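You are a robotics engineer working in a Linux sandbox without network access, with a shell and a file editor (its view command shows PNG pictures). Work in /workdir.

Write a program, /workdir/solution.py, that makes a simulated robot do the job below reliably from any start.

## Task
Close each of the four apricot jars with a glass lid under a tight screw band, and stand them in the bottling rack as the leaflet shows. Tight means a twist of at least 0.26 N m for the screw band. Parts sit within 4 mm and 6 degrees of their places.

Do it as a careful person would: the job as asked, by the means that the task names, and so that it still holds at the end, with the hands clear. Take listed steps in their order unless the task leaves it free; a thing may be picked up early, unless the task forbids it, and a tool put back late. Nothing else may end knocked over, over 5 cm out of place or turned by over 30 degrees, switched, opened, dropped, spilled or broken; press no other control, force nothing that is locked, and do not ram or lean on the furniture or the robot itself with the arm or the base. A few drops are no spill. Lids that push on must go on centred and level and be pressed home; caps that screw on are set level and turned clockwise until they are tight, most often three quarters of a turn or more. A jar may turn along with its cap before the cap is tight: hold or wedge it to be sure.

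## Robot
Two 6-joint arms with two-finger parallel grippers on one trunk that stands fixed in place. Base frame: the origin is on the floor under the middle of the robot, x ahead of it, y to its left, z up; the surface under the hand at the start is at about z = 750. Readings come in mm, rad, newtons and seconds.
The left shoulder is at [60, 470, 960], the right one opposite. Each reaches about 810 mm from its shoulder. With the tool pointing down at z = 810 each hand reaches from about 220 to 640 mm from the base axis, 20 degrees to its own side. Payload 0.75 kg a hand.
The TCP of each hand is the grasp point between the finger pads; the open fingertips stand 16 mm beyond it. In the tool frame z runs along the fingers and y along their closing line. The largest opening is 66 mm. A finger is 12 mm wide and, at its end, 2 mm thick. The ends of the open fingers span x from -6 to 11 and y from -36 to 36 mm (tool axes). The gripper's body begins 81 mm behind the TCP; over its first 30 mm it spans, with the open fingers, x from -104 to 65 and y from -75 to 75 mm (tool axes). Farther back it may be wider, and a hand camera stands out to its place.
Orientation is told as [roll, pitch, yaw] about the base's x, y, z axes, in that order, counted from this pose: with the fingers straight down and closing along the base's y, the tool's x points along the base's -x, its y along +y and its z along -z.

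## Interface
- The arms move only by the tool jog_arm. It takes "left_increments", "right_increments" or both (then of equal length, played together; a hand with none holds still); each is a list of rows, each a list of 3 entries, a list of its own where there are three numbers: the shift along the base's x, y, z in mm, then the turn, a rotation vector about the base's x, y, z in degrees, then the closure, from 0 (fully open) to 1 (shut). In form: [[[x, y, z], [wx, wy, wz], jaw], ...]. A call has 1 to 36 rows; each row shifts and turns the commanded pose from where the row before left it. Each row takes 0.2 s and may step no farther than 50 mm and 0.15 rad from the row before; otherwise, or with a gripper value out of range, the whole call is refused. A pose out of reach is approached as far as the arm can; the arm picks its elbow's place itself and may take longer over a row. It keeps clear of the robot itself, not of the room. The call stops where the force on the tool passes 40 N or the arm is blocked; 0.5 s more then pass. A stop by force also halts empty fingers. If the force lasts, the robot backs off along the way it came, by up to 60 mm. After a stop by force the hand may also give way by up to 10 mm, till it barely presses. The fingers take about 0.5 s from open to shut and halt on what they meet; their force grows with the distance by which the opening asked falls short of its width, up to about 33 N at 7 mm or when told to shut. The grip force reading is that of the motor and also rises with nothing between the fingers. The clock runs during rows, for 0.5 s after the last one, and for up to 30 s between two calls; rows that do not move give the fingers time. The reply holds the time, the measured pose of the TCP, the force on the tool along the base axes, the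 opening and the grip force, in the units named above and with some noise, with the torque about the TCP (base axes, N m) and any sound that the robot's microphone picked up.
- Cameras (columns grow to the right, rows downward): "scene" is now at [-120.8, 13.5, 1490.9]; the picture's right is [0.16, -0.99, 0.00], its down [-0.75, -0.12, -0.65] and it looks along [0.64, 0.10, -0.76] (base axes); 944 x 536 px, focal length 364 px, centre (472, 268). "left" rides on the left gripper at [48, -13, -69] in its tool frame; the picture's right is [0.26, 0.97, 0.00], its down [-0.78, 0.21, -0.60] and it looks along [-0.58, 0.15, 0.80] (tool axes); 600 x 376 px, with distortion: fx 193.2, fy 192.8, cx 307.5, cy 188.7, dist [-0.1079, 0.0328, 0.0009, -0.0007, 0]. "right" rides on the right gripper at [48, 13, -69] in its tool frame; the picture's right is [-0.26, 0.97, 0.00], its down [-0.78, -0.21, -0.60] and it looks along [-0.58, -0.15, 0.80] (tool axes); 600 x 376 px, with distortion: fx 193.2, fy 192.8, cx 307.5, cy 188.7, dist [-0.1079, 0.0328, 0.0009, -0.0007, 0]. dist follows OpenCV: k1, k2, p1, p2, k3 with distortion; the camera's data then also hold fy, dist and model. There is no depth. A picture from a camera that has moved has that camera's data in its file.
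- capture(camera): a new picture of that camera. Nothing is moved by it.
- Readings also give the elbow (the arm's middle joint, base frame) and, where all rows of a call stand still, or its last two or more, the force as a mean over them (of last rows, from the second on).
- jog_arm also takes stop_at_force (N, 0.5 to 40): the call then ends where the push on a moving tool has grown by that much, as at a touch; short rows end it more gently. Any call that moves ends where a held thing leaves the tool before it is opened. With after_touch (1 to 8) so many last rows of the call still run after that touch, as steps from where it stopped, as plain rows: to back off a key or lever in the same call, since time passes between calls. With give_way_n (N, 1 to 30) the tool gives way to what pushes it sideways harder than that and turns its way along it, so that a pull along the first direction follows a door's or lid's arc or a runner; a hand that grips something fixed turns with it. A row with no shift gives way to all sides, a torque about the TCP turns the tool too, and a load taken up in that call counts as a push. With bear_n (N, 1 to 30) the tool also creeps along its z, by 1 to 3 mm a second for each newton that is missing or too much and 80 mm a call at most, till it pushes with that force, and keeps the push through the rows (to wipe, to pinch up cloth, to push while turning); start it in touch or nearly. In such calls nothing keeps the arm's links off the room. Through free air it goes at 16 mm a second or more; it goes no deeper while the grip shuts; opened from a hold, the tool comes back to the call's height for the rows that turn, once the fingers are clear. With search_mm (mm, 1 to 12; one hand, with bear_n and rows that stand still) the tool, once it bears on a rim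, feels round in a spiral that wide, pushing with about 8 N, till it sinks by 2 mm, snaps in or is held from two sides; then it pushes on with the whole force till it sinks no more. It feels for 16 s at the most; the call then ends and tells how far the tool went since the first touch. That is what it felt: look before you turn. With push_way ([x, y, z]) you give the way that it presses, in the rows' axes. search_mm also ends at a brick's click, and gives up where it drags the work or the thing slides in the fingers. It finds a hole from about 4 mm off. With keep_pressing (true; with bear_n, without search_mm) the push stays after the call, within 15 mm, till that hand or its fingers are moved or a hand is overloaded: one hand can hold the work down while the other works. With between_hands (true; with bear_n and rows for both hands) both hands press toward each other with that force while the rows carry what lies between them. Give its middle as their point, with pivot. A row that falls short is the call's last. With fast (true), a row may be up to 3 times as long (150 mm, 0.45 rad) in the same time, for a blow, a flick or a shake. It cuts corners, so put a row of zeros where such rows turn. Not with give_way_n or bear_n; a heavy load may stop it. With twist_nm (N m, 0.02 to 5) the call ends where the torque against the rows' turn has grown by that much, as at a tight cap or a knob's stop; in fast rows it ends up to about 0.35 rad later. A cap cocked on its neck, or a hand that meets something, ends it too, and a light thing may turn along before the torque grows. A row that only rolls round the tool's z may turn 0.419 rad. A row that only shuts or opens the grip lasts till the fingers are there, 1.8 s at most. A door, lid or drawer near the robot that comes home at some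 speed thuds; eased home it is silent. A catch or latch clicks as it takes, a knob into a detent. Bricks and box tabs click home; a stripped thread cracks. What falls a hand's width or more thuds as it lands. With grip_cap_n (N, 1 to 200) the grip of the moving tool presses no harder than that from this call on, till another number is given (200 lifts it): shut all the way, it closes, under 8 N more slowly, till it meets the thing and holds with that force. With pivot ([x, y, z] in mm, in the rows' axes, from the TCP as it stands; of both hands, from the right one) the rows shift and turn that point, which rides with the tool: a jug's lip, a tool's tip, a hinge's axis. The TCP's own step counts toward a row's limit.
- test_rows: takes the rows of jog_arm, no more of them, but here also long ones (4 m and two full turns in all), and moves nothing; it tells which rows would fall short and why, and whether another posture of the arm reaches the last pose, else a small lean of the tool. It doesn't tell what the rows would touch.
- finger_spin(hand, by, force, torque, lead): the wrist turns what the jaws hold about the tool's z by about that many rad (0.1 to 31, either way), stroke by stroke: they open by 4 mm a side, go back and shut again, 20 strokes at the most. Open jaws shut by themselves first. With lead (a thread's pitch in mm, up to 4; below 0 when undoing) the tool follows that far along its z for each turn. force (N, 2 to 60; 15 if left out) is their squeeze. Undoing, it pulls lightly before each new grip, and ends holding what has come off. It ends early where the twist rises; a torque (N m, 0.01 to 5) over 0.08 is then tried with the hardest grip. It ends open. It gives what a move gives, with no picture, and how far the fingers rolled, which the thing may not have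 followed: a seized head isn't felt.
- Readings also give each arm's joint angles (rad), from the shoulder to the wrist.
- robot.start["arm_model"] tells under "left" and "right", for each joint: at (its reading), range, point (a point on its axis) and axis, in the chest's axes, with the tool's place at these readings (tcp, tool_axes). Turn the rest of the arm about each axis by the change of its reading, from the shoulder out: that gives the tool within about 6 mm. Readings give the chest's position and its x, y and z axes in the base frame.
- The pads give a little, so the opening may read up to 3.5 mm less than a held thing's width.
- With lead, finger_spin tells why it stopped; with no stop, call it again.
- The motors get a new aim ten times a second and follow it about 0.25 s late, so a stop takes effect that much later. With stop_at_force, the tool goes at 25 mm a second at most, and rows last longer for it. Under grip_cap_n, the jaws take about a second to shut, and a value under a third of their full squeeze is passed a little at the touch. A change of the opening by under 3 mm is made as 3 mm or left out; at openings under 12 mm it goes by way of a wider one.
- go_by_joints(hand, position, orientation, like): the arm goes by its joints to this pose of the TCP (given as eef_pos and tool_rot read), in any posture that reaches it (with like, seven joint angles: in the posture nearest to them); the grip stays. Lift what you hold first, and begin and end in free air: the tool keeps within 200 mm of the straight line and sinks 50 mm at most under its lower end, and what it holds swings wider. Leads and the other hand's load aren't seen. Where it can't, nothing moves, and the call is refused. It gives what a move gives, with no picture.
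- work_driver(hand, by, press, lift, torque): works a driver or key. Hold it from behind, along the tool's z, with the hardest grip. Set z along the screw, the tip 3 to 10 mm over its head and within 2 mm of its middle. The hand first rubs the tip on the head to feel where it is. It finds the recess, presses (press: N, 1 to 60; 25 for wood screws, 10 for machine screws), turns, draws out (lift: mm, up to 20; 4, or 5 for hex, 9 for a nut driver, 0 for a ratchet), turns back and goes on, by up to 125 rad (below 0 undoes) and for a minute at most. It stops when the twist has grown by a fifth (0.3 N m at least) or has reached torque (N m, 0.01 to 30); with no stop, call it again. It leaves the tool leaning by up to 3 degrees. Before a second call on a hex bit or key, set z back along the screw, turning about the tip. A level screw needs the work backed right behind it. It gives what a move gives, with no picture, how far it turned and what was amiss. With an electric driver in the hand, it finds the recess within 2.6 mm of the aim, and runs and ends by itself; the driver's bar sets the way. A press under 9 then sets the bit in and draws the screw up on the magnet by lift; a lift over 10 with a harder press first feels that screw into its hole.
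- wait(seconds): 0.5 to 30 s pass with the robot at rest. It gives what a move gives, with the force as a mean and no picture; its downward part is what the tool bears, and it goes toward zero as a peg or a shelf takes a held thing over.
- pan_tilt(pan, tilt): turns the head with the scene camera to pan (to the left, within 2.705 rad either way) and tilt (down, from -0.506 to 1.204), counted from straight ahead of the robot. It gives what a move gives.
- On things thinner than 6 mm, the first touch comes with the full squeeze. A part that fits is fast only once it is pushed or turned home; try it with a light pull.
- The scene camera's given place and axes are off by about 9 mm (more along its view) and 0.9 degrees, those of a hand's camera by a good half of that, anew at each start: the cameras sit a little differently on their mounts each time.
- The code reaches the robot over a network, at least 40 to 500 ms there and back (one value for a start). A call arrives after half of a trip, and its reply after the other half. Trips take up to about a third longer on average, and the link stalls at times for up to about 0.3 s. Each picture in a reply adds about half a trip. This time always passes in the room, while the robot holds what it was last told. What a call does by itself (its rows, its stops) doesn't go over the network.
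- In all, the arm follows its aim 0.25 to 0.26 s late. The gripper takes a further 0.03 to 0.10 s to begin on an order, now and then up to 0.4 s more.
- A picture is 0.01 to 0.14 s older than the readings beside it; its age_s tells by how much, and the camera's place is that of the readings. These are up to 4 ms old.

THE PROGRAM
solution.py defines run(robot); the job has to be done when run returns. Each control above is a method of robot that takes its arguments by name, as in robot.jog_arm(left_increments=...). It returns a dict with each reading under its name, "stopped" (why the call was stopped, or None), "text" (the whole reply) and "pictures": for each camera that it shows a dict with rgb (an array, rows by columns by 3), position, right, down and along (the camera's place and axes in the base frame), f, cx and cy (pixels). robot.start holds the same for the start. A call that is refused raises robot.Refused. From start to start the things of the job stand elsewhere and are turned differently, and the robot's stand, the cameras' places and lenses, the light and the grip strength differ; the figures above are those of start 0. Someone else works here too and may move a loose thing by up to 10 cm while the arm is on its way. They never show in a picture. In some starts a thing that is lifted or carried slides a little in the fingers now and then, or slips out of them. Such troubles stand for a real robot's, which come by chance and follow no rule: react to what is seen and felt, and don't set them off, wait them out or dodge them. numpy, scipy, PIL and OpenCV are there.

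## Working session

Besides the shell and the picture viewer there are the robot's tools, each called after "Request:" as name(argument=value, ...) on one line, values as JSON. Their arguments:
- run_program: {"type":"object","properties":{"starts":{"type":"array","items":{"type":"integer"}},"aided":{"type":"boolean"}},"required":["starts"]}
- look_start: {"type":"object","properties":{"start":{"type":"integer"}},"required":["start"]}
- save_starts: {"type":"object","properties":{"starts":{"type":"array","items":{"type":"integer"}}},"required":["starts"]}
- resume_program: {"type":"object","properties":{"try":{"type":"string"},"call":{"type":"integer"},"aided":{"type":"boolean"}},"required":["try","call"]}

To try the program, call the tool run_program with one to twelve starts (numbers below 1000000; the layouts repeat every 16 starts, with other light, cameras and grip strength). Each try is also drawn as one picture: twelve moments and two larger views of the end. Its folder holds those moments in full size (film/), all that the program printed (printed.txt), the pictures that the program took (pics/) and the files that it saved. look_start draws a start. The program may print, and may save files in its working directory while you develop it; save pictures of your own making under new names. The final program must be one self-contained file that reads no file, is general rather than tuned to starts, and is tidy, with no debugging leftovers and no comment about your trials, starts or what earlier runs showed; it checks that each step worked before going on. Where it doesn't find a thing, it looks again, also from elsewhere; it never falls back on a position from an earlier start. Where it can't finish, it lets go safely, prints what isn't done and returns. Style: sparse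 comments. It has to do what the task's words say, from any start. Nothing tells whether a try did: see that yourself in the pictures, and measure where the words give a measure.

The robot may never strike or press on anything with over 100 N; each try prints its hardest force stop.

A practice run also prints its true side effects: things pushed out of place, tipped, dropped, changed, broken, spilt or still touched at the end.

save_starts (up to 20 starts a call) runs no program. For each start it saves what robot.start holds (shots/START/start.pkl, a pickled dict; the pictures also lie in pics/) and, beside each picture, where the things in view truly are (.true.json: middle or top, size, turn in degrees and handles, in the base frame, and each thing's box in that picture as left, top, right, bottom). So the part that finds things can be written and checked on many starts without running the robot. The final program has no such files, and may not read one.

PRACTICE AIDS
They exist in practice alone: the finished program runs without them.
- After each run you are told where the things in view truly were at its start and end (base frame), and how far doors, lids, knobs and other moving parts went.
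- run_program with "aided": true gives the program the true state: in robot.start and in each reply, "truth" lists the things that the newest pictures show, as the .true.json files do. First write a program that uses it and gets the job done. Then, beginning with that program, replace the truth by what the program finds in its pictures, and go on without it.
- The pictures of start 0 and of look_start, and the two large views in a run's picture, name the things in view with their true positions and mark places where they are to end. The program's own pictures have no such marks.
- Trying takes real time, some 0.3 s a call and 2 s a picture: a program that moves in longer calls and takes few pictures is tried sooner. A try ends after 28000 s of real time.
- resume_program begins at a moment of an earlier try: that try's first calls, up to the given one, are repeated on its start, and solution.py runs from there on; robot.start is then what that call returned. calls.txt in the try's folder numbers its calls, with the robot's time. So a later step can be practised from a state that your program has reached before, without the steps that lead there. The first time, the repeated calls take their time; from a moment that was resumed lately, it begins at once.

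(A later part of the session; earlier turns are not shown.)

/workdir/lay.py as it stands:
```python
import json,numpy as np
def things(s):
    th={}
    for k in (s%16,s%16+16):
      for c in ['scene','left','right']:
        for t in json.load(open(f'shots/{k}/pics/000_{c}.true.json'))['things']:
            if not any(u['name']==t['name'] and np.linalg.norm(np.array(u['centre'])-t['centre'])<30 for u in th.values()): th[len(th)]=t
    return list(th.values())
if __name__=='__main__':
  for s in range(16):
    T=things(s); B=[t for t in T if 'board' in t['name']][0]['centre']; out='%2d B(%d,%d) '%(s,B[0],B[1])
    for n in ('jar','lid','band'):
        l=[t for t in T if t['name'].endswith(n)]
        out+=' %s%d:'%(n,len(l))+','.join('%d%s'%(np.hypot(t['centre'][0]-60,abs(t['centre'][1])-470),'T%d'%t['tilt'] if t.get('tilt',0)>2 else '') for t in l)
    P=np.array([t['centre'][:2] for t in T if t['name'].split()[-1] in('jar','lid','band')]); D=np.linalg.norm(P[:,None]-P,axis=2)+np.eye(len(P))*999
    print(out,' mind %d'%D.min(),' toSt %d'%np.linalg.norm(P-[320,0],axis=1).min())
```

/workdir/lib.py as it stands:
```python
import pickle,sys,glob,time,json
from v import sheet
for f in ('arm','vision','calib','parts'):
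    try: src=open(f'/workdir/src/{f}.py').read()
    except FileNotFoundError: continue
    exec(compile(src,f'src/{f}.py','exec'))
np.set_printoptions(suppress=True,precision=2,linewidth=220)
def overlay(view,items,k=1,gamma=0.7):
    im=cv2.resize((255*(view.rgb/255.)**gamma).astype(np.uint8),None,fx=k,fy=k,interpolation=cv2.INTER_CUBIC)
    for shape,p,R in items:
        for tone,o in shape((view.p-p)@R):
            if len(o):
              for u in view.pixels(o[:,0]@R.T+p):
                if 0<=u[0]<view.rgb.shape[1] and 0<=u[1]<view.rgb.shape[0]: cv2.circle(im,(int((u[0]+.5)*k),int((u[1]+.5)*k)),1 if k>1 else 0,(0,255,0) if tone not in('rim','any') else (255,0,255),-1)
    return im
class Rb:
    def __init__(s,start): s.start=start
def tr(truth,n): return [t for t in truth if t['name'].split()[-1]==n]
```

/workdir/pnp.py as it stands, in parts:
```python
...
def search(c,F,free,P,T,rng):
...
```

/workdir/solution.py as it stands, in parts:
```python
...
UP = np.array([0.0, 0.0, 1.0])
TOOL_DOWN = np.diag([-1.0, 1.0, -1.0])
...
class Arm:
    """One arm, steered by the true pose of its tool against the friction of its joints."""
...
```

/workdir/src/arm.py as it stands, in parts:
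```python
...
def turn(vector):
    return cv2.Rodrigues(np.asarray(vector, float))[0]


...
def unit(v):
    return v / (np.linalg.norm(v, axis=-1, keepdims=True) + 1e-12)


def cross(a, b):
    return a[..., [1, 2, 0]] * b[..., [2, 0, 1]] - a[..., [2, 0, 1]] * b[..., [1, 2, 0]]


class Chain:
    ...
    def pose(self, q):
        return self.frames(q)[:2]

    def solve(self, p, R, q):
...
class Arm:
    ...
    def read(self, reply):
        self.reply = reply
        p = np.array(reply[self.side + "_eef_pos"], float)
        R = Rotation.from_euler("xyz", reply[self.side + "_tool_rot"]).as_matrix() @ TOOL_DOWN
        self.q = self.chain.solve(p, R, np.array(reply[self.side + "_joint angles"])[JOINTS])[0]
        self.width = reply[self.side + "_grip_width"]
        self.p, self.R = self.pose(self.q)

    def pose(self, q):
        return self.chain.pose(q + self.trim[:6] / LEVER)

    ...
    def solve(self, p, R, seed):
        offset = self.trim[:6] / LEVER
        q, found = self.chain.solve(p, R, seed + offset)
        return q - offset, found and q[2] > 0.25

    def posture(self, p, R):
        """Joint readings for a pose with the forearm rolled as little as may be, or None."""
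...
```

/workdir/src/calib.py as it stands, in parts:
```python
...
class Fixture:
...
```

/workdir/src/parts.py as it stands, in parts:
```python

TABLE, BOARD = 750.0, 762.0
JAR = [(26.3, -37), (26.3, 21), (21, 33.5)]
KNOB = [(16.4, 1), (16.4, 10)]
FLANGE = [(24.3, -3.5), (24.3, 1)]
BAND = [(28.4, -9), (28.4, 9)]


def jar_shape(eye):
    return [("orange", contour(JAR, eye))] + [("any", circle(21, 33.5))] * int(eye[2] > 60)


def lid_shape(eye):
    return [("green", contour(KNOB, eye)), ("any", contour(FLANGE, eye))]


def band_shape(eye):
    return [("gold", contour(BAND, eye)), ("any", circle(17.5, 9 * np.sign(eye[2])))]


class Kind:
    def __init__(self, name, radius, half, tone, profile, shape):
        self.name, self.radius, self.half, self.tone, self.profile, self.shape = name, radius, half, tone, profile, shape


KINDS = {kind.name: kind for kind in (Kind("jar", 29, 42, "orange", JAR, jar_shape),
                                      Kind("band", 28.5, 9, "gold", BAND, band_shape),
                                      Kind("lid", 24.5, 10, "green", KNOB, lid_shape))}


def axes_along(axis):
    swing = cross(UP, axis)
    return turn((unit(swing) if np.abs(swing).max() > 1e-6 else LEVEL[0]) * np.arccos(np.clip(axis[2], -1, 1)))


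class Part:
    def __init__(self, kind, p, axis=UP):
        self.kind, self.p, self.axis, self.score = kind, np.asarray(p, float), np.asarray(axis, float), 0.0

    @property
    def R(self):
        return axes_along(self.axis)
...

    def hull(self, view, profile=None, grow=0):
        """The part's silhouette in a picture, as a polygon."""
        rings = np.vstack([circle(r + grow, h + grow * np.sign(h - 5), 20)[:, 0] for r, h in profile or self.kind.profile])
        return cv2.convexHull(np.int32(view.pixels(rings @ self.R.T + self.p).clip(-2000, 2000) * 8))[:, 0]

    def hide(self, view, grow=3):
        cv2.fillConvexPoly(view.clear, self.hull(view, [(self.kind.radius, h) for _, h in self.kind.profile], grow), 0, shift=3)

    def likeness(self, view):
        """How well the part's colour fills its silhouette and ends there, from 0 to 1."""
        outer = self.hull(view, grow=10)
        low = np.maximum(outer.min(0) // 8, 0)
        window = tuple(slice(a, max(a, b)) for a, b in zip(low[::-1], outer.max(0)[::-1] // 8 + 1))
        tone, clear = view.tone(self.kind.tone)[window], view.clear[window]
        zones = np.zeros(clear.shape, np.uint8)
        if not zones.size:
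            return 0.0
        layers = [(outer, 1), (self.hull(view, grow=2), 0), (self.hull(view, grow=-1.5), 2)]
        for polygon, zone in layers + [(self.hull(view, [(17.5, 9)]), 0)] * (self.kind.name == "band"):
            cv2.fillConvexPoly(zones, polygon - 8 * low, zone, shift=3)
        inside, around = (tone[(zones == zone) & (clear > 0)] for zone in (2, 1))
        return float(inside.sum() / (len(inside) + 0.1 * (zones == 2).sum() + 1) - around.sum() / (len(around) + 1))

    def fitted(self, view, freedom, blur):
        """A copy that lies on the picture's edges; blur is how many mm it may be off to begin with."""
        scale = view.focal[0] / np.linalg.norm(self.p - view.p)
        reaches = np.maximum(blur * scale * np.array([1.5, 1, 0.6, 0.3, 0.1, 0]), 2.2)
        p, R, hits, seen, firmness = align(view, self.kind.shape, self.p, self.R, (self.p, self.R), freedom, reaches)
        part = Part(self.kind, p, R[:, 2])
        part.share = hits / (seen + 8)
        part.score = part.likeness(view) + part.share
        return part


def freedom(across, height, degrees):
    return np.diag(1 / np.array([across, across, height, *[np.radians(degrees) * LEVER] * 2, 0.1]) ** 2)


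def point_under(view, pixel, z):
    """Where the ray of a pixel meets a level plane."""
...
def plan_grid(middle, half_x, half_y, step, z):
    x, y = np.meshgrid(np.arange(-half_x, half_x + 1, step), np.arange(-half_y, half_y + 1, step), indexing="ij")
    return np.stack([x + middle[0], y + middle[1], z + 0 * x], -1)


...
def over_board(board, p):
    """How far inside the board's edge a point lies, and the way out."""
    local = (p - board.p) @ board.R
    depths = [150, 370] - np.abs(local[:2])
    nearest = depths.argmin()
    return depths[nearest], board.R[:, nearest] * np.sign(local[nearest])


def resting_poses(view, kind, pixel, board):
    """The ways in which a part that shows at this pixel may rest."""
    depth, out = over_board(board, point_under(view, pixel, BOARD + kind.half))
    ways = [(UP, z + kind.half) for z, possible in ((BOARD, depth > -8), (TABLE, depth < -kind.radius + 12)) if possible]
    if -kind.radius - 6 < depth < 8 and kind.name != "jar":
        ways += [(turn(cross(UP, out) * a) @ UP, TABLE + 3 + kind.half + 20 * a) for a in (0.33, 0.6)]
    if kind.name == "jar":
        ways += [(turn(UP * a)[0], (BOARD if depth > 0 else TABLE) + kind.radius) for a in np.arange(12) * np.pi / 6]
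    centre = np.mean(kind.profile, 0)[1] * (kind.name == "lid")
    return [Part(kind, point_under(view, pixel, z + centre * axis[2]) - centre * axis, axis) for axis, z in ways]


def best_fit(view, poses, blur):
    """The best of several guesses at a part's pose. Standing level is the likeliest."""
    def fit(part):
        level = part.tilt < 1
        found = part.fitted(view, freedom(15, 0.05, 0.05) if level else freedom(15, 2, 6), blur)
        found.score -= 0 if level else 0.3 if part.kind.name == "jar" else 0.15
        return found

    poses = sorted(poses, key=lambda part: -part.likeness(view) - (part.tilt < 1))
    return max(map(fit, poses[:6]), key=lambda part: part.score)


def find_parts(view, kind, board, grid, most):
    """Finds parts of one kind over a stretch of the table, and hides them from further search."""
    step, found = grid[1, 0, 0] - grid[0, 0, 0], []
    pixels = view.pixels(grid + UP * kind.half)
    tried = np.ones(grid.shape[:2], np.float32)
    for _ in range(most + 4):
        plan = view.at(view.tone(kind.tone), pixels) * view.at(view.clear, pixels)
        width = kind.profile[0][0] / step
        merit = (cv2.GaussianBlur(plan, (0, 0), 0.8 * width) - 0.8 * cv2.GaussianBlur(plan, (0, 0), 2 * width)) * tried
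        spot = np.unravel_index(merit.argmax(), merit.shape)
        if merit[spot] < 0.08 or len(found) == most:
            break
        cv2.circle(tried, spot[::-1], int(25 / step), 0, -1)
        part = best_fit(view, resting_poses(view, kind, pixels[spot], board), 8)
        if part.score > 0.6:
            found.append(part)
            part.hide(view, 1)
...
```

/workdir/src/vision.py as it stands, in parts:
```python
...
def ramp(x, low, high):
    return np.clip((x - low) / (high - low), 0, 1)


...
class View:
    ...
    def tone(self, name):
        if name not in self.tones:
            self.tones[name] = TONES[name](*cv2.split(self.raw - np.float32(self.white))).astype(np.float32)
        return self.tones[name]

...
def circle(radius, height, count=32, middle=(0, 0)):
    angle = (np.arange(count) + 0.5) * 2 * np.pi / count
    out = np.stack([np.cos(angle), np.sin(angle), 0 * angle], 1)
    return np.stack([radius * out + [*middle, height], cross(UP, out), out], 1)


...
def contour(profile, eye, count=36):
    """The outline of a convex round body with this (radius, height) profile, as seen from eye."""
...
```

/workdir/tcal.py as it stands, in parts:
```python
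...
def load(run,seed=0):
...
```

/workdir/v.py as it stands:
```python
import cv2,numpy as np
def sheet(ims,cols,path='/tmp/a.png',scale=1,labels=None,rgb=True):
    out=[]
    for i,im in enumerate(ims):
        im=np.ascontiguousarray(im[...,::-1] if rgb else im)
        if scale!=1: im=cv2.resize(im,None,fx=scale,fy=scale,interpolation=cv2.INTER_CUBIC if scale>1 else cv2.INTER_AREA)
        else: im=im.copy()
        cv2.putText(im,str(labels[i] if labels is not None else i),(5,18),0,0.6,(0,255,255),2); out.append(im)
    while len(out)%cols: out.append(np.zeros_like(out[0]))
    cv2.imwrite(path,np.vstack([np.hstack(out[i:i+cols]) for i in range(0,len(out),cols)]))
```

```bash
cd /workdir; python3 - <<'E'
s=open('src/parts.py').read()
a=s.index('TABLE, BOARD'); b=s.index('def axes_along')
s=s[:a]+'''TABLE, BOARD = 750.0, 762.0
CONTENTS = [(26.3, -37), (26.3, 21), (21, 33.5)]
KNOB = [(16.4, 1), (16.4, 10)]
FLANGE = [(24.3, -3.5), (24.3, 1)]
SKIRT = [(28.4, -9), (28.4, 9)]


def jar_shape(eye):
    return [("orange", contour(CONTENTS, eye))] + [("any", circle(21, 33.5))] * int(eye[2] > 60)


def lid_shape(eye):
    return [("green", contour(KNOB, eye)), ("any", contour(FLANGE, eye))]


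def band_shape(eye):
    return [("gold", contour(SKIRT, eye))] + [("any", circle(17.5, 9))] * int(eye[2] > 25)


class Kind:
    """A sort of part: its size, its looks, and where the fingers take it (heights along its axis, from its middle)."""

    def __init__(self, name, radius, half, tone, profile, outline, hold, cover=None, cover_at=0):
        self.name, self.radius, self.half, self.tone, self.profile = name, radius, half, tone, profile
        self.outline, self.cover, self.cover_at = outline, cover, cover_at
        self.top = 56 if cover else half
        self.contact, self.lowest, self.width = hold
        self.opening = min(66, self.width + 17)

    def shape(self, eye):
        if not self.cover:
            return self.outline(eye)
        body, lift = contour(self.profile, eye), np.outer([1, 0, 0], UP * self.cover_at)
        cover = [(tone, line + lift) for tone, line in self.cover.outline(eye - lift[0])]
        return [("orange", body[body[:, 0, 2] < 20])] + cover[:1 if self.cover is BAND else 2]


LID = Kind("glass lid", 24.5, 10, "green", KNOB, lid_shape, (7.5, 2, 32))
BAND = Kind("screw band", 28.5, 9, "gold", SKIRT, band_shape, (3, -5, 57))
OPEN = Kind("open jar", 29, 42, "orange", CONTENTS, jar_shape, (34, 23, 49))
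LIDDED = Kind("jar with a lid", 29, 42, "orange", CONTENTS[:2], None, (34, 23, 49), LID, 46)
BANDED = Kind("jar with a loose band", 29, 42, "orange", CONTENTS[:2], None, (12, 0, 58), BAND, 46)
CLOSED = Kind("closed jar", 29, 42, "orange", CONTENTS[:2], None, (42, 31, 57), BAND, 40)


'''+s[b:]
s=s.replace('''    def hull(self''','''    def cover(self):
        return Part(self.kind.cover, self.p + self.kind.cover_at * self.axis, self.axis)

    def bounds(self):
        return [(self.kind.radius, -self.kind.half), (self.kind.radius, self.kind.top)]

    def carried_to(self, p, R):
        """This part, given in a frame, where that frame has this pose."""
        return Part(self.kind, p + R @ self.p, R @ self.axis)

    def hull(self''')
s=s.replace("self.hull(view, [(self.kind.radius, h) for _, h in self.kind.profile], grow), 0, shift=3)","self.hull(view, self.bounds(), grow), 0, shift=3)")
s=s.replace("cv2.fillConvexPoly(view.clear, self.hull(view, self.bounds(), grow), 0, shift=3)","""profile = [(27, -40), (27, 21), (22, 35)] if self.kind is OPEN else self.bounds()
        cv2.fillConvexPoly(view.clear, self.hull(view, profile, grow), 0, shift=3)""")
s=s.replace('(self.kind.name == "band")','(self.kind is BAND)')
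s=s.replace('''        for polygon, zone in layers + [(self.hull(view, [(17.5, 9)]), 0)] * (self.kind is BAND):
''','''        if self.kind is BAND:
            layers.append((self.hull(view, [(17.5, 9)]), 0))
        if self.kind.cover:
            layers.append((self.hull(view, [(28.5, 22), (28.5, 55)]), 0))
        for polygon, zone in layers:
''')
s=s.replace('''        part.share = hits / (seen + 8)
        part.score = part.likeness(view) + part.share
''','''        part.score = part.likeness(view) + hits / (seen + 8)
        if self.kind.cover:
            part.score *= ramp(part.cover().likeness(view), 0.1, 0.4)
''')
a=s.index('def resting_poses')
s=s[:a]+'''def resting_poses(view, kind, pixel, board):
    """The ways in which a part that shows at this pixel may rest."""
    depth, out = over_board(board, point_under(view, pixel, BOARD + kind.half))
    ways = [(UP, z + kind.half) for z, possible in ((BOARD, depth > -10), (TABLE, depth < 14 - kind.radius)) if possible]
    if kind in (LID, BAND) and -kind.radius - 8 < depth < 10:
        ways += [(turn(cross(UP, out) * a) @ UP, TABLE + 3 + kind.half + 14 * a) for a in (0.33, 0.6)]
    if kind in (OPEN, CLOSED):
        ways += [(turn(UP * a)[0], (BOARD if depth > 0 else TABLE) + kind.radius) for a in np.arange(12) * np.pi / 6]
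    middle = np.mean(kind.profile, 0)[1] * (kind is not OPEN)
    return [Part(kind, point_under(view, pixel, z + middle * axis[2]) - middle * axis, axis) for axis, z in ways]


def best_fit(view, poses, blur):
    """The best of several guesses at a part's pose. Standing level is the likeliest."""
    def fit(part):
        level = part.tilt < 0.5
        found = part.fitted(view, freedom(15, 0.05, 0.05) if level else freedom(15, 3, 8), blur)
        found.axis = UP if level else found.axis
        found.score -= 0 if level else 0.2
        return found

    poses = sorted(poses, key=lambda part: -part.likeness(view) - (part.tilt < 0.5))
    return max(map(fit, poses[:7]), key=lambda part: part.score)


def find_parts(view, kind, board, grid, most, least_score):
    """Finds parts of one kind over a stretch of the table, and hides them from further search."""
    step, found = grid[1, 0, 0] - grid[0, 0, 0], []
    pixels = view.pixels(grid + UP * kind.half)
    untried = np.ones(grid.shape[:2], np.float32)
    for _ in range(most + 4):
        plan = view.at(view.tone(kind.tone), pixels) * view.at(view.clear, pixels)
        width = kind.profile[0][0] / step
        merit = (cv2.GaussianBlur(plan, (0, 0), 0.8 * width) - 0.8 * cv2.GaussianBlur(plan, (0, 0), 2 * width)) * untried
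        spot = np.unravel_index(merit.argmax(), merit.shape)
        if merit[spot] < 0.06 or len(found) >= most:
            break
        cv2.circle(untried, spot[::-1], int(25 / step), 0, -1)
        part = best_fit(view, resting_poses(view, kind, pixels[spot], board), 8)
        if part.score > least_score:
            found.append(part)
            part.hide(view, 1)
    return found
'''
open('src/parts.py','w').write(s)
E
cat > src/plan.py <<'E'


FINGER_BALLS = [(13.5, 1, 3.5, 2.5), (8, 2, 3.5, 3.5), (0, 4, 3.5, 5), (-11, 7, 4, 7), (-26, 11, 5, 11), (-45, 17, 6, 17),
                (-68, 14, 6, 20)]
BODY_BALLS = [(x, y, -96, 22) for x in (-18, 18) for y in (-58, -28, 0, 28, 58)] + [
    (50, -10, -82, 21), (50, 10, -82, 21), (52, 0, -105, 20), (-80, 0, -113, 32), (0, 0, -140, 44), (0, 0, -195, 44)]
WRIST, REACH = 199.7, 596


def hand_balls(opening, held=None):
    """Balls (x, y, z, radius) in the tool's frame that enclose a hand and what it holds."""
    balls = BODY_BALLS + [(a * x, b * (opening / 2 + y), z, r) for z, y, x, r in FINGER_BALLS for a in (-1, 1) for b in (-1, 1)]
    if held:
        (radius, low), (_, high) = held.bounds()
        rings = np.vstack([circle(radius, h, 10)[:, 0] for h in np.linspace(low, high, 3)])
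        balls = balls + [(*point, 1) for point in rings @ held.R.T + held.p]
    return np.array(balls, float)


def box_gap(points, middle, R, half):
    beyond = np.abs((points - middle) @ R) - half
    return np.linalg.norm(np.maximum(beyond, 0), axis=-1) + np.minimum(beyond.max(-1), 0)


class Room:
    """What the hands have to keep clear of."""

    def __init__(self, board, rack):
        self.board, self.rack = board, rack
        self.parts, self.cloth, self.span = [], np.zeros((0, 3)), (-900, 900)

    def ground_gap(self, points):
        board = box_gap(points, self.board.p - 6 * UP, self.board.R, [150, 370, 6])
        own_stand = box_gap(points, np.array([0, 0, 633]), LEVEL, [195, 600, 203])
        return np.minimum(np.minimum(board, own_stand), points[..., 2] - TABLE)

    def thing_gap(self, points, spare=()):
        gap = np.minimum(box_gap(points, self.rack.p, self.rack.R, [84, 84, 33]),
                         box_gap(points, self.rack.p, self.rack.R, [40, 96, 45]))
        low, high = points.reshape(-1, 3).min(0) - 110, points.reshape(-1, 3).max(0) + 110
        for part in self.parts:
            if part not in spare and (low < part.p).all() and (part.p < high).all():
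                offset = points - part.p
                along = offset @ part.axis
                across = np.sqrt(np.maximum((offset ** 2).sum(-1) - along ** 2, 0)) - part.kind.radius
                along = np.maximum(along - part.kind.top, -along - part.kind.half)
                gap = np.minimum(gap, np.hypot(np.maximum(across, 0), np.maximum(along, 0)) + np.minimum(np.maximum(across, along), 0))
        if len(self.cloth):
            gap = np.minimum(gap, np.maximum(cKDTree(self.cloth).query(points, distance_upper_bound=90)[0] - 12, 8))
        return gap

    def gaps(self, p, R, balls, spare=()):
        """For poses of a hand: its distances from the ground and from things."""
        points = p[:, None] + balls[:, :3] @ R.transpose(0, 2, 1)
        return (self.ground_gap(points) - balls[:, 3]).min(1), (self.thing_gap(points, spare) - balls[:, 3]).min(1)

    def level_at(self, p):
        return BOARD if over_board(self.board, p)[0] > 0 else TABLE


class Pose:
    """A planned pose of a tool, and the way by which it is approached and left."""

    def __init__(self, arm, p, R, way, cost):
        self.arm, self.p, self.R, self.way, self.cost = arm, p, R, way, cost


def ways_out(R):
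    """Directions between straight up and straight back in which the fingers slide off what they straddle."""
    way = UP - R[:, :, 2]
    return unit(way - R[:, :, 1] * (way * R[:, :, 1]).sum(1, keepdims=True))


def workable(room, arm, p, R, way, cost, opening, spare, back=50):
    """Those of many tool poses that are clear and within reach, the best first."""
    away = p - arm.chain.shoulder
    ahead, radial = unit((R[:, :, 2] - R[:, :, 0]) * [1, 1, 0]), unit(away * [1, 1, 0])
    stretch = np.maximum(*(np.linalg.norm(away + s * way - WRIST * R[:, :, 2], axis=1) for s in (0, back)))
    cost = (cost + 0.3 * (1 - (ahead * radial).sum(1)) + 1.5 * np.abs(cross(radial, R[:, :, 2])[:, 2])
            + ramp(stretch, 570, REACH) * 0.4)
    kept = np.flatnonzero((stretch < REACH) & (R[:, 2, 2] < 0.05))
    if not len(kept):
        return
    p, R, way, cost, balls = p[kept], R[kept], way[kept], cost[kept], hand_balls(opening)
    ground, things = np.min([room.gaps(p + s * way, R, balls, spare) for s in (0, back / 2, back)], 0)
    cost = cost + 2.5 * ramp(things, 22, 2) ** 2
    for i in np.argsort(cost):
        if ground[i] > 1 and things[i] > 2:
            q = arm.posture(p[i], R[i])
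            out, found = (None, False) if q is None else arm.solve(p[i] + back * way[i], R[i], q)
            if found and np.abs(out - q).max() < 0.7:
                yield Pose(arm, p[i], R[i], way[i], cost[i])


def grasps(room, arm, part):
    """Tool poses that take a part, with the fingers closing square to its axis."""
    kind = part.kind
    most = 88 if part.tilt > 55 else 64
    spin, pitch = (a.ravel() for a in np.meshgrid(np.radians(np.arange(0, 360, 12)), np.radians(np.arange(-most, most + 1, 8))))
    R = part.R @ Rotation.from_euler("ZY", np.c_[spin, -pitch]).as_matrix() @ TOOL_DOWN
    depth = np.clip(16 - (kind.contact - kind.lowest - 6 * np.abs(np.sin(pitch))) / np.cos(pitch), 2, 14)
    p = part.p + kind.contact * part.axis - depth[:, None] * R[:, :, 2]
    cost = 1.2 * pitch ** 2 + 0.6 * np.abs(pitch) + 0.5 * (1 + R[:, 2, 2])
    return workable(room, arm, p, R, ways_out(R), cost, kind.opening, [part])


def placings(room, arm, held, place, spare):
    """Tool poses at which a part, given in the tool's frame, stands upright at a place."""
    R = Rotation.from_euler("Z", np.arange(0, 360, 6)[:, None], degrees=True).as_matrix() @ held.R.T
    return workable(room, arm, place - R @ held.p, R, np.tile(UP, (len(R), 1)), 0, held.kind.opening, spare)


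def in_frame(part, p, R):
    return part.carried_to(-p @ R, R.T)


def plan_carry(room, arms, part, place, spare):
    """The best grasp after which a part can be stood upright at a place, or None."""
    best = None
    for arm in arms:
        for _, grasp in zip(range(40), grasps(room, arm, part)):
            if best and grasp.cost > best.cost:
                break
            placing = next(placings(room, arm, in_frame(part, grasp.p, grasp.R), place, [part, *spare]), None)
            if placing and (not best or grasp.cost + placing.cost < best.cost):
                best = Pose(arm, grasp.p, grasp.R, grasp.way, grasp.cost + placing.cost)
    return best


def plan_screwing(room, arms, jar, spare):
    """A pose in which one hand holds a jar from the side while the other turns its band from above, or None."""
    best = None
    R = Rotation.from_euler("ZY", [(yaw, -77) for yaw in range(0, 360, 6)], degrees=True).as_matrix() @ TOOL_DOWN
    for holder, turner in (arms, arms[::-1]):
        if np.linalg.norm(jar + (52 + WRIST) * UP - turner.chain.shoulder) < REACH - 35:
            hold = next(workable(room, holder, jar + 11 * UP - 6 * R[:, :, 2], R, -R[:, :, 2], 0, 66, spare), None)
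            if hold and (not best or hold.cost < best.cost):
                best = hold
    return best


def choose_station(room, arms, jar):
    """A free, level place for a jar where both hands can work on it."""
    places = []
    for p in plan_grid([340, 0], 60, 160, 20, 0).reshape(-1, 3):
        p[2] = room.level_at(p) + jar.kind.half
        free = room.thing_gap(np.array([p - 30 * UP]), [jar])[0]
        if abs(over_board(room.board, p)[0]) > 40 and free > 45:
            places.append((np.hypot(p[0] - 320, p[1] / 2) / 80 + 2 * ramp(free, 90, 45), p))
    best = np.inf, None
    for cost, p in sorted(places, key=lambda place: place[0]):
        hold = plan_screwing(room, arms, p, [jar]) if cost < best[0] else None
        if hold and cost + hold.cost < best[0]:
            best = cost + hold.cost, p
    return best[1]


def plan_travel(room, arm, p, R, held):
    """Joint waypoints of a clear way to a pose: up, across through joint space, and down. None if there is none."""
    balls, goal = hand_balls(arm.width, held), arm.posture(p, R)
    if goal is None:
        return None

    def least_gap(path):
        places, axes = zip(*map(arm.pose, path))
        return np.min(room.gaps(np.array(places), np.array(axes), balls))

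    needed = min(18, least_gap([arm.q, goal]) - 1)
    lifts = (0, 35, 70, 110, 160)
    starts = [arm.solve(arm.p + lift * UP, arm.R, arm.q) for lift in lifts]
    ends = [arm.solve(p + lift * UP, R, goal) for lift in lifts]
    choices = sorted((lifts[i] + lifts[j] + 500 * arch, i, j, arch) for i in range(5) for j in range(5)
                     for arch in (0, 0.15, 0.35) if starts[i][1] and ends[j][1])
    for _, i, j, arch in choices:
        first, last = starts[i][0], ends[j][0]
        route = [first] + [(first + last) / 2 - [0, arch, 0, 0, 0, 0]] * (arch > 0) + [last]
        between = np.vstack([np.linspace(a, b, int(np.abs(b - a).max() / 0.05) + 3)[1:-1] for a, b in zip(route, route[1:])])
        if least_gap(between) >= needed:
            return lifts[i], route[1:], lifts[j]
    return None
E
sed -i "s/for f in ('arm','vision','calib','parts')/for f in ('arm','vision','calib','parts','plan','job')/" lib.py
cat > tplan.py <<'E'
from lib import *
from lay import things
D=pickle.load(open('runs/017_start37/cal.pkl','rb')); rb=Rb(dict(D['start'],pictures=D['first'])); arms=[Arm(rb,'left'),Arm(rb,'right')]
def room_of(s):
    T=things(s); B=np.array(tr(T,'board')[0]['centre'])+[0,0,6.]
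    room=Room(Fixture(board_shape,B,LEVEL),Fixture(rack_shape,B-[15,0,0],LEVEL))
    for n,k in (('jar',OPEN),('lid',LID),('band',BAND)):
        for t in tr(T,n):
            p=np.array(t['centre']); ax=UP
            if t['tilt']>2:
                out=over_board(room.board,p)[1]; ax=turn(cross(UP,out)*np.radians(t['tilt']))@UP
                if k is OPEN and s%16==13: ax=np.array([0.05,-1.,0])*(1 if s==13 else -1)
            room.parts.append(Part(k,p,unit(ax)))
    g=plan_grid(B+[21,-514,0],120,80,20,0).reshape(-1,3); d=np.minimum(130-abs(g[:,0]-B[0]-21),90-abs(g[:,1]-B[1]+514)); g[:,2]=TABLE+np.minimum(20+1.2*d,115); room.cloth=g
    return room
def desc(g,part):
    if not g: return 'NONE(%d,%d,T%d)'%(*part.p[:2],part.tilt)
    return '%s%.1f/p%d'%(g.arm.side[0],g.cost,np.degrees(np.arccos(np.clip(-g.R[:,2]@part.axis,-1,1))))+('T%d'%part.tilt if part.tilt>2 else '')
for s in map(int,sys.argv[1:]):
    room=room_of(s); out=''; t=time.time()
    for cup in CUPS:
        jars=[p for p in room.parts if p.kind is OPEN]
        if not jars: break
        st=choose_station(room,arms,Part(OPEN,[0,0,0]))
        if st is None: out+=' NO STATION'; break
        h=plan_screwing(room,arms,st,[]); out+=' | (%d,%d %s%.1f)'%(*st[:2],h.arm.side[0],h.cost); jar=None
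        for k,dz in ((OPEN,0),(LID,46),(BAND,46)):
            L=[(plan_carry(room,arms,p,st+UP*dz,[jar]),p) for p in room.parts if p.kind is k and p is not jar]
            if not L: continue
            g,p=min(L,key=lambda x:x[0].cost if x[0] else 99); out+=' '+desc(g,p); room.parts.remove(p)
            if k is OPEN: jar=Part(CLOSED,st); room.parts.append(jar)
        c=room.rack.p+[*cup,46]; g=plan_carry(room,arms,jar,c,[]); out+=' '+desc(g,jar); jar.p=c
    print(s,'t%.0f'%(time.time()-t),out)
E
(python3 tplan.py 0 1 2 3 4 5 6 7 > /tmp/o1 & python3 tplan.py 8 9 10 11 12 13 29 14 15 >/tmp/o2; wait); cat /tmp/o1 /tmp/o2
```

```text
0 t2  | (320,0 r0.4) r0.0/p0 r0.0/p0 l0.0/p0 r0.3/p15 | (320,0 r0.4) l0.0/p0 l0.0/p0 r0.3/p16 NONE(320,0,T0) | (320,0 l0.4) l0.0/p0 r0.0/p0 l0.0/p0 r0.0/p0 | (320,0 l0.4) NONE(652,-60,T0) l0.1/p0 r1.7/p47T19 r0.3/p15
1 t3  | (340,0 l0.2) r0.0/p0 r0.0/p0 l0.0/p0 NONE(340,0,T0) | (340,0 l0.2) l0.0/p0 l0.0/p0 r0.1/p0 NONE(340,0,T0) | (340,0 l0.2) l0.6/p23 l0.0/p0 l0.1/p7 r0.3/p15 | (340,0 l0.2) NONE(713,-76,T0) r0.3/p16 r0.7/p24 l0.5/p15
2 t3  | (280,40 r0.6) l0.0/p0 l0.0/p0 r0.0/p0 l0.4/p15 | (280,40 r0.6) l0.1/p7 l0.0/p0 l0.0/p0 l0.1/p8 | (280,40 r0.6) r0.4/p16 r0.1/p0 r0.0/p0 l0.0/p0 | (320,0 l0.4) l3.0/p31 r0.3/p16 l0.5/p0T18 l0.0/p0
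3 t3  | (320,0 l0.4) l0.0/p0 l0.0/p0 l0.0/p0 NONE(320,0,T0) | (320,0 l0.4) r0.1/p8 r0.0/p0 r0.0/p0 l0.3/p15 | (320,0 l0.4) l0.3/p15 l0.1/p0 r0.0/p0 l0.2/p8 | (320,0 l0.4) r0.9/p32 r0.7/p24 l0.0/p0 l0.0/p0
4 t3  | (340,0 l0.2) l0.0/p0 l0.0/p0 r0.0/p0 NONE(340,0,T0) | (340,0 l0.2) l0.0/p0 l0.0/p0 r0.0/p0 l0.7/p15 | (340,0 l0.2) r1.4/p40 r0.6/p24 l0.1/p0 l0.4/p15 | (340,0 l0.2) NONE(560,-334,T73) r0.6/p24 l0.1/p7 l0.1/p8
5 t3  | (340,0 l0.2) r0.0/p0 l0.0/p0 l0.0/p0 NONE(340,0,T0) | (340,0 l0.2) r0.0/p0 l0.1/p8 r0.0/p0 NONE(340,0,T0) | (340,0 l0.2) l0.0/p0 r0.6/p24 r0.1/p0 r0.3/p15 | (340,0 l0.2) l0.5/p23 r1.9/p48 l0.1/p7 l0.5/p15
6 t3  | (300,0 r0.6) l0.0/p0 r0.0/p0 r0.0/p0 r0.1/p0 | (320,0 l0.4) l0.2/p7 r0.0/p0 l0.1/p7 r0.4/p15 | (320,0 l0.4) r0.3/p8 l0.5/p23 l0.2/p7 r0.0/p0 | (320,0 l0.4) r0.3/p8 l0.6/p23 r4.1/p47T20 r0.0/p0
7 t3  | (320,0 l0.4) l0.0/p0 r0.0/p0 r0.0/p0 r0.3/p15 | (320,0 l0.4) l0.0/p0 l0.0/p0 l0.0/p0 NONE(320,0,T0) | (320,0 l0.4) r0.3/p16 l0.1/p7 l0.0/p0 r0.0/p0 | (320,0 l0.4) r1.1/p32 r1.1/p32T30 r0.1/p8 r0.3/p15
8 t3  | (320,0 l0.4) r0.0/p0 l0.0/p0 l0.0/p0 NONE(320,0,T0) | (320,0 l0.4) l0.0/p0 r0.0/p0 l0.0/p0 NONE(320,0,T0) | (320,0 l0.4) r0.0/p0 r0.7/p24 r0.0/p0 r0.1/p8 | (320,0 l0.4) l0.1/p0 l0.6/p23 r1.3/p40T24 l0.3/p8
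9 t3  | (320,0 l0.4) l0.0/p0 l0.0/p0 l0.0/p0 NONE(320,0,T0) | (320,0 l0.4) r0.0/p0 r0.0/p0 r0.0/p0 l0.5/p15 | (320,0 l0.4) l0.3/p15 l0.0/p0 l0.0/p0 r0.3/p15 | (320,0 l0.4) NONE(666,47,T0) r0.6/p24 r0.1/p8 l0.1/p0
10 t3  | (320,-40 l0.4) r0.0/p0 r0.0/p0 l0.1/p7 l0.7/p23 | (320,0 r0.4) l0.0/p0 l0.0/p0 l0.0/p0 l0.3/p15 | (320,0 r0.4) r0.3/p16 l0.0/p0 r0.6/p8 l0.2/p8 | (320,0 l0.4) l4.6/p47 l0.9/p16T33 r1.8/p48 l0.0/p0
11 t3  | (300,20 l0.6) l0.0/p0 l0.0/p0 r0.0/p0 NONE(300,20,T0) | (300,20 l0.6) r0.0/p0 r0.0/p0 l0.0/p0 l0.3/p15 | (300,20 l0.6) l0.1/p7 r0.1/p8 r0.0/p0 l0.2/p8 | (320,0 l0.4) r1.0/p32 l1.0/p16T40 l0.0/p0 l0.0/p0
12 t2  | (320,0 r0.4) r0.0/p0 l0.0/p0 r0.0/p0 r0.3/p15 | (320,0 l0.4) l0.0/p0 l0.0/p0 l0.0/p0 NONE(320,0,T0) | (320,0 l0.4) l0.3/p15 r0.5/p16 r0.1/p8 r0.0/p0 | (320,0 l0.4) r4.0/p40 r0.6/p24 l0.5/p8T19 r0.3/p15
13 t3  | (320,0 l0.4) l0.0/p0 l0.0/p0 l0.0/p0 NONE(320,0,T0) | (320,0 l0.4) r0.0/p0 r0.0/p0 l0.0/p0 l0.5/p15 | (320,0 l0.4) r0.0/p0 l0.0/p0 r0.5/p16 r0.3/p15 | (320,0 l0.4) l2.7/p48T90 r1.2/p32 r0.7/p24 l0.1/p0
29 t2  | (320,0 l0.4) l0.0/p0 l0.0/p0 l0.0/p0 NONE(320,0,T0) | (320,0 l0.4) r0.0/p0 r0.0/p0 l0.0/p0 l0.5/p15 | (320,0 l0.4) r0.0/p0 l0.0/p0 r0.5/p16 r0.3/p15 | (320,0 l0.4) l2.4/p40T90 r1.2/p32 r0.7/p24 l0.1/p0
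14 t2  | (340,0 l0.2) r0.0/p0 r0.0/p0 r0.0/p0 NONE(340,0,T0) | (340,0 l0.2) l0.0/p0 l0.0/p0 l0.0/p0 NONE(340,0,T0) | (340,0 l0.2) l0.1/p7 r0.1/p8 r0.1/p0 r0.3/p15 | (340,0 l0.2) r2.3/p48 l0.9/p16T37 l0.1/p7 l0.5/p15
15 t3  | (320,0 l0.4) l0.0/p0 l0.0/p0 l0.0/p0 NONE(320,0,T0) | (320,0 l0.4) l0.1/p7 l0.0/p0 l0.0/p0 l0.5/p15 | (320,0 l0.4) r0.1/p8 r0.0/p0 r0.0/p0 r0.3/p15 | (320,0 l0.4) r0.3/p16 r0.9/p24T38 r0.0/p0 l0.1/p0
```

```bash
cd /workdir; python3 - <<'E'
s=open('src/plan.py').read()
a=s.index('def grasps('); b=s.index('def plan_screwing')
s=s[:a]+'''def grip_poses(part, spin, pitch):
    """Tool poses that take a part, the fingers closing square to its axis and leaning from it by pitch."""
    kind = part.kind
    R = part.R @ Rotation.from_euler("ZY", np.c_[spin, -pitch]).as_matrix() @ TOOL_DOWN
    depth = np.clip(16 - (kind.contact - kind.lowest - 6 * np.abs(np.sin(pitch))) / np.cos(pitch), 2, 14)
    return part.p + kind.contact * part.axis - depth[:, None] * R[:, :, 2], R


def in_frame(part, p, R):
    return part.carried_to(-p @ R, R.T)


def plan_placing(room, arm, held, place, spare):
    """The best tool pose at which a part, given in the tool's frame, stands upright at a place, or None."""
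    R = Rotation.from_euler("Z", np.arange(0, 360, 6)[:, None], degrees=True).as_matrix() @ held.R.T
    return best_pose(room, arm, place - R @ held.p, R, np.tile(UP, (len(R), 1)), 0, held.kind.opening, spare)


def plan_grasp(room, arms, part, place, spare):
    """The best grasp after which a part can be stood upright at a place, or None."""
    pitches, plans = np.radians(np.arange(-88, 89, 8) if part.tilt > 55 else np.arange(-40, 65, 8)), []
    for arm in arms:
        costs = 1.2 * pitches ** 2 + 0.6 * np.abs(pitches)
        for i, (p, R) in enumerate(zip(*grip_poses(part, 0 * pitches, pitches))):
            placing = plan_placing(room, arm, in_frame(part, p, R), place, [part, *spare])
            costs[i] += placing.cost if placing else np.inf
        spin, which = (a.ravel() for a in np.meshgrid(np.radians(np.arange(0, 360, 10)), np.arange(len(pitches))))
        p, R = grip_poses(part, spin, pitches[which])
        plans.append(best_pose(room, arm, p, R, ways_out(R), costs[which] + 0.5 * (1 + R[:, 2, 2]), part.kind.opening, [part, *spare]))
    return cheapest(plans)


def cheapest(plans):
    return min(filter(None, plans), key=lambda plan: plan.cost, default=None)


'''+s[b:]
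s=s.replace('''def workable(room, arm, p, R, way, cost, opening, spare, back=50):
    """Those of many tool poses that are clear and within reach, the best first."""''','''def best_pose(room, arm, p, R, way, cost, opening, spare, back=50):
    """The best of many tool poses that is clear and within reach, or None."""''')
s=s.replace("(R[:, 2, 2] < 0.05))\n    if not len(kept):\n        return\n","(R[:, 2, 2] < 0.05) & (cost < 9))\n    if not len(kept):\n        return None\n")
s=s.replace("                yield Pose(arm, p[i], R[i], way[i], cost[i])\n","                return Pose(arm, p[i], R[i], way[i], cost[i])\n    return None\n")
a=s.index('    best = None\n    R = Rot'); b=s.index('def choose_station')
s=s[:a]+'''    R = Rotation.from_euler("ZY", [(yaw, -77) for yaw in range(0, 360, 6)], degrees=True).as_matrix() @ TOOL_DOWN
    return cheapest(best_pose(room, holder, jar + 11 * UP - 6 * R[:, :, 2], R, -R[:, :, 2], 0, 66, spare)
                    for holder, turner in (arms, arms[::-1])
                    if np.linalg.norm(jar + (52 + WRIST) * UP - turner.chain.shoulder) < REACH - 25)


'''+s[b:]
s=s.replace('''def plan_travel(''','''def most_urgent(room, arms, kind, place, spare):
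    """The part of a kind to fetch next: one that is easy now and would be hard behind a full rack."""
    later = Room(room.board, room.rack)
    later.cloth, later.parts = room.cloth, [Part(CLOSED, room.cup(i)) for i in range(4)]
    choices = []
    for part in room.parts:
        now = part.kind is kind and plan_grasp(room, arms, part, place, spare)
        if now:
            then = plan_grasp(later, arms, part, place, spare)
            choices.append((1.1 * now.cost - (then.cost if then else 9) + 2 * ramp(part.score, 1.0, 0.6), part))
    return min(choices, key=lambda choice: choice[0], default=(0, None))[1]


def plan_travel(''')
s=s.replace('''    def level_at(''','''    def cup(self, i):
        return self.rack.p + self.rack.R @ [*CUPS[i], 46]

    def level_at(''')
open('src/plan.py','w').write(s)
s=open('tplan.py').read()
a=s.index("            L=[(plan_carry"); b=s.index("            if k is OPEN: jar")
s=s[:a]+'''            L=[p for p in room.parts if p.kind is k]
            if not L: continue
            p=most_urgent(room,arms,k,st+UP*dz,[jar]) or L[0]; g=plan_grasp(room,arms,p,st+UP*dz,[jar]); out+=' '+desc(g,p); room.parts.remove(p)
'''+s[b:]
s=s.replace('plan_carry','plan_grasp')
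open('tplan.py','w').write(s)
E
(python3 tplan.py 0 1 2 3 4 5 6 7 > /tmp/o1 & python3 tplan.py 8 9 10 11 12 13 29 14 15 >/tmp/o2; wait); cat /tmp/o1 /tmp/o2
```

```text
0 t25  | (320,0 r0.4) r1.5/p40 r0.0/p0 l0.0/p0 r0.3/p15 | (320,0 r0.4) l0.0/p0 r0.0/p0 l0.0/p0 l1.2/p31 | (320,0 r0.4) r0.0/p0 l0.1/p0 r0.3/p16 r0.0/p0 | (320,0 r0.4) l0.0/p0 l0.0/p0 r1.7/p47T19 r0.3/p15
1 t24  | (340,0 l0.2) r2.3/p56 r0.0/p0 r0.1/p0 r1.0/p31 | (340,0 l0.2) l0.0/p0 l0.0/p0 l0.1/p7 l1.2/p39 | (340,0 l0.2) r0.0/p0 r0.3/p16 l0.0/p0 r0.3/p15 | (340,0 l0.2) l0.5/p23 l0.0/p0 r0.7/p24 l0.5/p23
2 t23  | (280,40 r0.6) l1.1/p31 r0.1/p0 r0.0/p0 l0.4/p15 | (320,0 l0.4) l0.0/p0 l0.0/p0 r0.0/p0 l0.1/p8 | (320,0 l0.4) l0.1/p7 l0.0/p0 l0.0/p0 l0.0/p0 | (320,0 l0.4) r0.4/p16 r0.3/p16 l0.5/p0T18 l0.0/p0
3 t25  | (320,0 l0.4) l0.0/p0 l0.0/p0 r0.0/p0 l0.7/p23 | (320,0 l0.4) r0.1/p8 r0.0/p0 l0.0/p0 l0.3/p15 | (320,0 l0.4) l0.3/p15 l0.1/p0 l0.0/p0 l0.2/p8 | (320,0 l0.4) r0.9/p32 r0.7/p24 r0.0/p0 l0.0/p0
4 t23  | (340,0 l0.2) l0.0/p0 l0.0/p0 r0.0/p0 l1.1/p31 | (340,0 l0.2) l0.0/p0 l0.0/p0 l0.1/p0 l0.5/p23 | (340,0 l0.2) r1.4/p40 r0.6/p24 l0.1/p7 l0.4/p15 | (340,0 l0.2) NONE(560,-334,T73) r0.6/p24 r0.0/p0 l0.1/p8
5 t23  | (340,0 l0.2) l0.0/p0 l0.0/p0 l0.0/p0 r1.0/p31 | (340,0 l0.2) r0.0/p0 l0.1/p7 r0.0/p0 l1.2/p39 | (340,0 l0.2) r0.0/p0 r0.6/p24 r0.1/p0 r0.3/p15 | (340,0 l0.2) l0.5/p23 r1.9/p48 l0.1/p7 l0.5/p23
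6 t23  | (320,-20 r0.5) l0.0/p0 r0.0/p0 r2.4/p47T20 r0.1/p0 | (320,0 l0.4) l0.2/p7 r0.0/p0 r0.0/p0 r0.4/p15 | (320,0 l0.4) r0.3/p8 l0.6/p23 l0.1/p7 r0.0/p0 | (320,0 l0.4) r0.3/p8 l0.6/p23 l0.2/p7 r0.0/p0
7 t22  | (320,0 l0.4) l0.0/p0 l0.0/p0 l0.0/p0 r0.3/p15 | (320,0 l0.4) l0.0/p0 r0.0/p0 l0.0/p0 l1.2/p31 | (320,0 l0.4) r0.3/p16 l0.2/p7 r0.0/p0 r0.0/p0 | (320,0 l0.4) r1.0/p32 r1.1/p32T30 r0.1/p8 r0.3/p15
8 t24  | (320,0 l0.4) r0.0/p0 l0.0/p0 r0.0/p0 r0.6/p23 | (320,0 l0.4) l0.0/p0 r0.0/p0 l0.0/p0 l0.8/p23 | (320,0 l0.4) r0.0/p0 r0.7/p24 l0.0/p0 r0.1/p8 | (320,0 l0.4) l0.1/p0 l0.6/p23 r1.3/p39T24 l0.3/p8
9 t24  | (320,0 l0.4) l2.1/p55 l0.0/p0 l0.0/p0 r0.9/p31 | (320,0 l0.4) r0.0/p0 l0.0/p0 r0.0/p0 l0.5/p15 | (320,0 l0.4) l0.0/p0 r0.0/p0 l0.0/p0 r0.3/p15 | (320,0 l0.4) l0.3/p15 r0.5/p24 r0.1/p8 l0.1/p0
10 t26  | (320,-40 l0.4) l1.4/p39 r0.0/p0 l0.1/p7 l0.7/p23 | (320,-40 l0.4) r0.0/p0 l0.2/p7 r0.6/p8 l0.3/p15 | (320,0 l0.4) l0.0/p0 l0.0/p0 l0.0/p0 l0.2/p8 | (320,0 l0.4) r0.3/p16 l0.9/p16T33 r1.9/p48 l0.0/p0
11 t25  | (300,20 l0.6) l0.0/p0 l0.0/p0 l0.0/p0 l0.7/p23 | (300,20 l0.6) r0.0/p0 r0.0/p0 r0.0/p0 l0.3/p15 | (320,0 l0.4) l0.1/p7 r0.1/p8 r0.0/p0 l0.2/p8 | (320,0 l0.4) r1.0/p32 l1.0/p16T40 l0.0/p0 l0.0/p0
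12 t23  | (320,0 r0.4) r1.4/p40 l0.0/p0 r0.0/p0 r0.3/p15 | (320,0 r0.4) r0.0/p0 l0.0/p0 r0.1/p8 l1.2/p31 | (320,0 l0.4) l0.0/p0 r0.5/p16 l0.0/p0 r0.0/p0 | (320,0 l0.4) l0.3/p15 r0.7/p24 l0.5/p8T19 r0.3/p15
13 t26  | (320,0 l0.4) r0.0/p0 l0.0/p0 l0.0/p0 r0.9/p31 | (320,0 l0.4) r0.0/p0 l0.0/p0 l0.0/p0 l0.5/p15 | (320,0 l0.4) l0.0/p0 r0.0/p0 r0.4/p16 r0.3/p15 | (320,0 l0.4) l2.7/p48T90 r1.2/p32 r0.7/p24 l0.1/p0
29 t25  | (320,0 l0.4) r0.0/p0 l0.0/p0 l0.0/p0 r0.9/p31 | (320,0 l0.4) r0.0/p0 l0.0/p0 l0.0/p0 l0.5/p15 | (320,0 l0.4) l0.0/p0 r0.0/p0 r0.4/p16 r0.3/p15 | (320,0 l0.4) l2.4/p40T90 r1.2/p32 r0.7/p24 l0.1/p0
14 t22  | (340,0 l0.2) r1.5/p40 r0.0/p0 r0.1/p0 r1.0/p31 | (340,0 l0.2) l0.0/p0 l0.0/p0 l0.0/p0 l1.2/p39 | (340,0 l0.2) r0.0/p0 r0.1/p8 r0.0/p0 r0.3/p15 | (340,0 l0.2) l0.1/p7 l0.9/p16T37 l0.1/p7 l0.5/p23
15 t22  | (320,0 l0.4) l0.0/p0 l0.0/p0 l0.0/p0 r0.9/p31 | (320,0 l0.4) l0.1/p7 l0.0/p0 r0.0/p0 l0.5/p15 | (320,0 l0.4) r0.1/p8 r0.0/p0 l0.0/p0 r0.3/p15 | (320,0 l0.4) r0.3/p16 r0.9/p24T38 r0.0/p0 l0.1/p0
```

```bash
cd /workdir; python3 - <<'E'
s=open('src/plan.py').read()
s=s.replace("def thing_gap(self, points, spare=()):","def thing_gap(self, points, radii, spare):")
s=s.replace('''        if len(self.cloth):
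            gap = np.minimum(gap, np.maximum(cKDTree(self.cloth).query(points, distance_upper_bound=90)[0] - 12, 8))
        return gap
''','''        if not len(self.cloth):
            return gap - radii
        soft = cKDTree(self.cloth).query(points, distance_upper_bound=90)[0] - 8 - radii
        return np.minimum(gap - radii, np.maximum(soft, 4 + 0.1 * soft))
''')
s=s.replace("(self.thing_gap(points, spare) - balls[:, 3]).min(1)","self.thing_gap(points, balls[:, 3], spare).min(1)")
s=s.replace("room.thing_gap(np.array([p - 30 * UP]), [jar])[0]","room.thing_gap(np.array([p - 30 * UP]), 0, [jar])[0]")
s=s.replace('''    for arm in arms:
        costs =''','''    for arm in arms:
        if np.linalg.norm(part.p - arm.chain.shoulder) > REACH + WRIST + 20:
            continue
        costs =''')
open('src/plan.py','w').write(s)
E
python3 tplan.py 4; cat > /tmp/t.py <<'E'
import sys; sys.argv=['x']
exec(open('tplan.py').read())
room=room_of(4); j=[p for p in room.parts if p.tilt>50][0]; print(j.p,j.axis); a=arms[1]
for pitch in np.radians([40,56,64,72,80,88,-56,-72,-88]):
    p,R=grip_poses(j,np.array([0.]),np.array([pitch])); pl=plan_placing(room,a,in_frame(j,p[0],R[0]),np.array([340,0,792.]),[j])
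    sp=np.radians(np.arange(0,360,10)); p,R=grip_poses(j,sp,sp*0+pitch); g=best_pose(room,a,p,R,ways_out(R),0,66,[j])
    print(np.degrees(pitch),pl and (pl.cost,np.degrees(a.posture(pl.p,pl.R))),g and (g.cost,np.degrees(a.posture(g.p,g.R))))
E
python3 /tmp/t.py 2>&1 || PYTHONPATH=. python3 /tmp/t.py
```

```text
4 t15  | (340,0 l0.2) l0.0/p0 l0.0/p0 r0.0/p0 l1.1/p31 | (340,0 l0.2) l0.0/p0 l0.0/p0 l0.1/p0 l0.5/p23 | (340,0 l0.2) r1.4/p40 r0.6/p24 r0.0/p0 l0.4/p15 | (340,0 l0.2) r4.2/p24T73 r0.6/p24 l0.1/p7 l0.1/p8
[ 560. -334.  789.] [ 0.   -0.96  0.29]
40.0 (np.float64(0.01351084036113076), array([ 58.95,  29.24, 104.76,   6.37,   6.08,  -7.18])) (np.float64(3.1486255453472385), array([-1.91, 35.69, 99.75, 61.5 , 41.36, 23.43]))
56.0 (np.float64(0.017418453013700836), array([ 58.84,  30.93, 114.14,  -2.66, -21.05,   1.8 ])) (np.float64(2.7650373365752805), array([  5.04,  31.  , 104.28,  45.35,  23.86,  43.  ]))
64.0 (np.float64(0.018831310942936615), array([ 58.8 ,  33.83, 116.59,  -1.9 , -34.4 ,   1.  ])) (np.float64(2.6100541147409726), array([  8.94,  30.25, 104.99,  23.39,  17.62,  66.99]))
72.0 (np.float64(0.01988865359123303), array([ 58.77,  37.61, 117.8 ,  -1.59, -47.38,   0.65])) (np.float64(2.434899802188672), array([ 12.11,  32.8 , 121.76,   2.08, -31.53,  79.98]))
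80.0 (np.float64(0.020595987734151316), array([ 58.75,  42.04, 117.85,  -1.43, -59.85,   0.46])) (np.float64(2.665172622893317), array([ 16.76,  33.74, 121.35,  23.03, -34.92,  64.95]))
88.0 (np.float64(0.02090166352294782), array([ 58.74,  47.03, 116.46,  -1.33, -71.46,   0.34])) (np.float64(2.8658368875480527), array([ 17.27,  45.38,  71.24, -15.35,  68.62, 113.51]))
-56.0 (np.float64(0.11497127308365898), array([ 61.54,  31.04, 113.91,  17.16, -21.66, 168.18])) (np.float64(2.980962723127713), array([   5.18,   36.67,   88.41,   22.6 ,   46.98, -103.6 ]))
-72.0 (np.float64(0.2839242678762372), array([ 65.14,  38.08, 116.51,  22.14, -48.06, 170.17])) (np.float64(2.450431069749966), array([  12.13,   32.79,  121.75,    2.29,  -31.55, -100.19]))
-88.0 None (np.float64(2.743873568417838), array([ 17.28,  45.39,  71.22, -15.44,  68.66, -66.45]))
```

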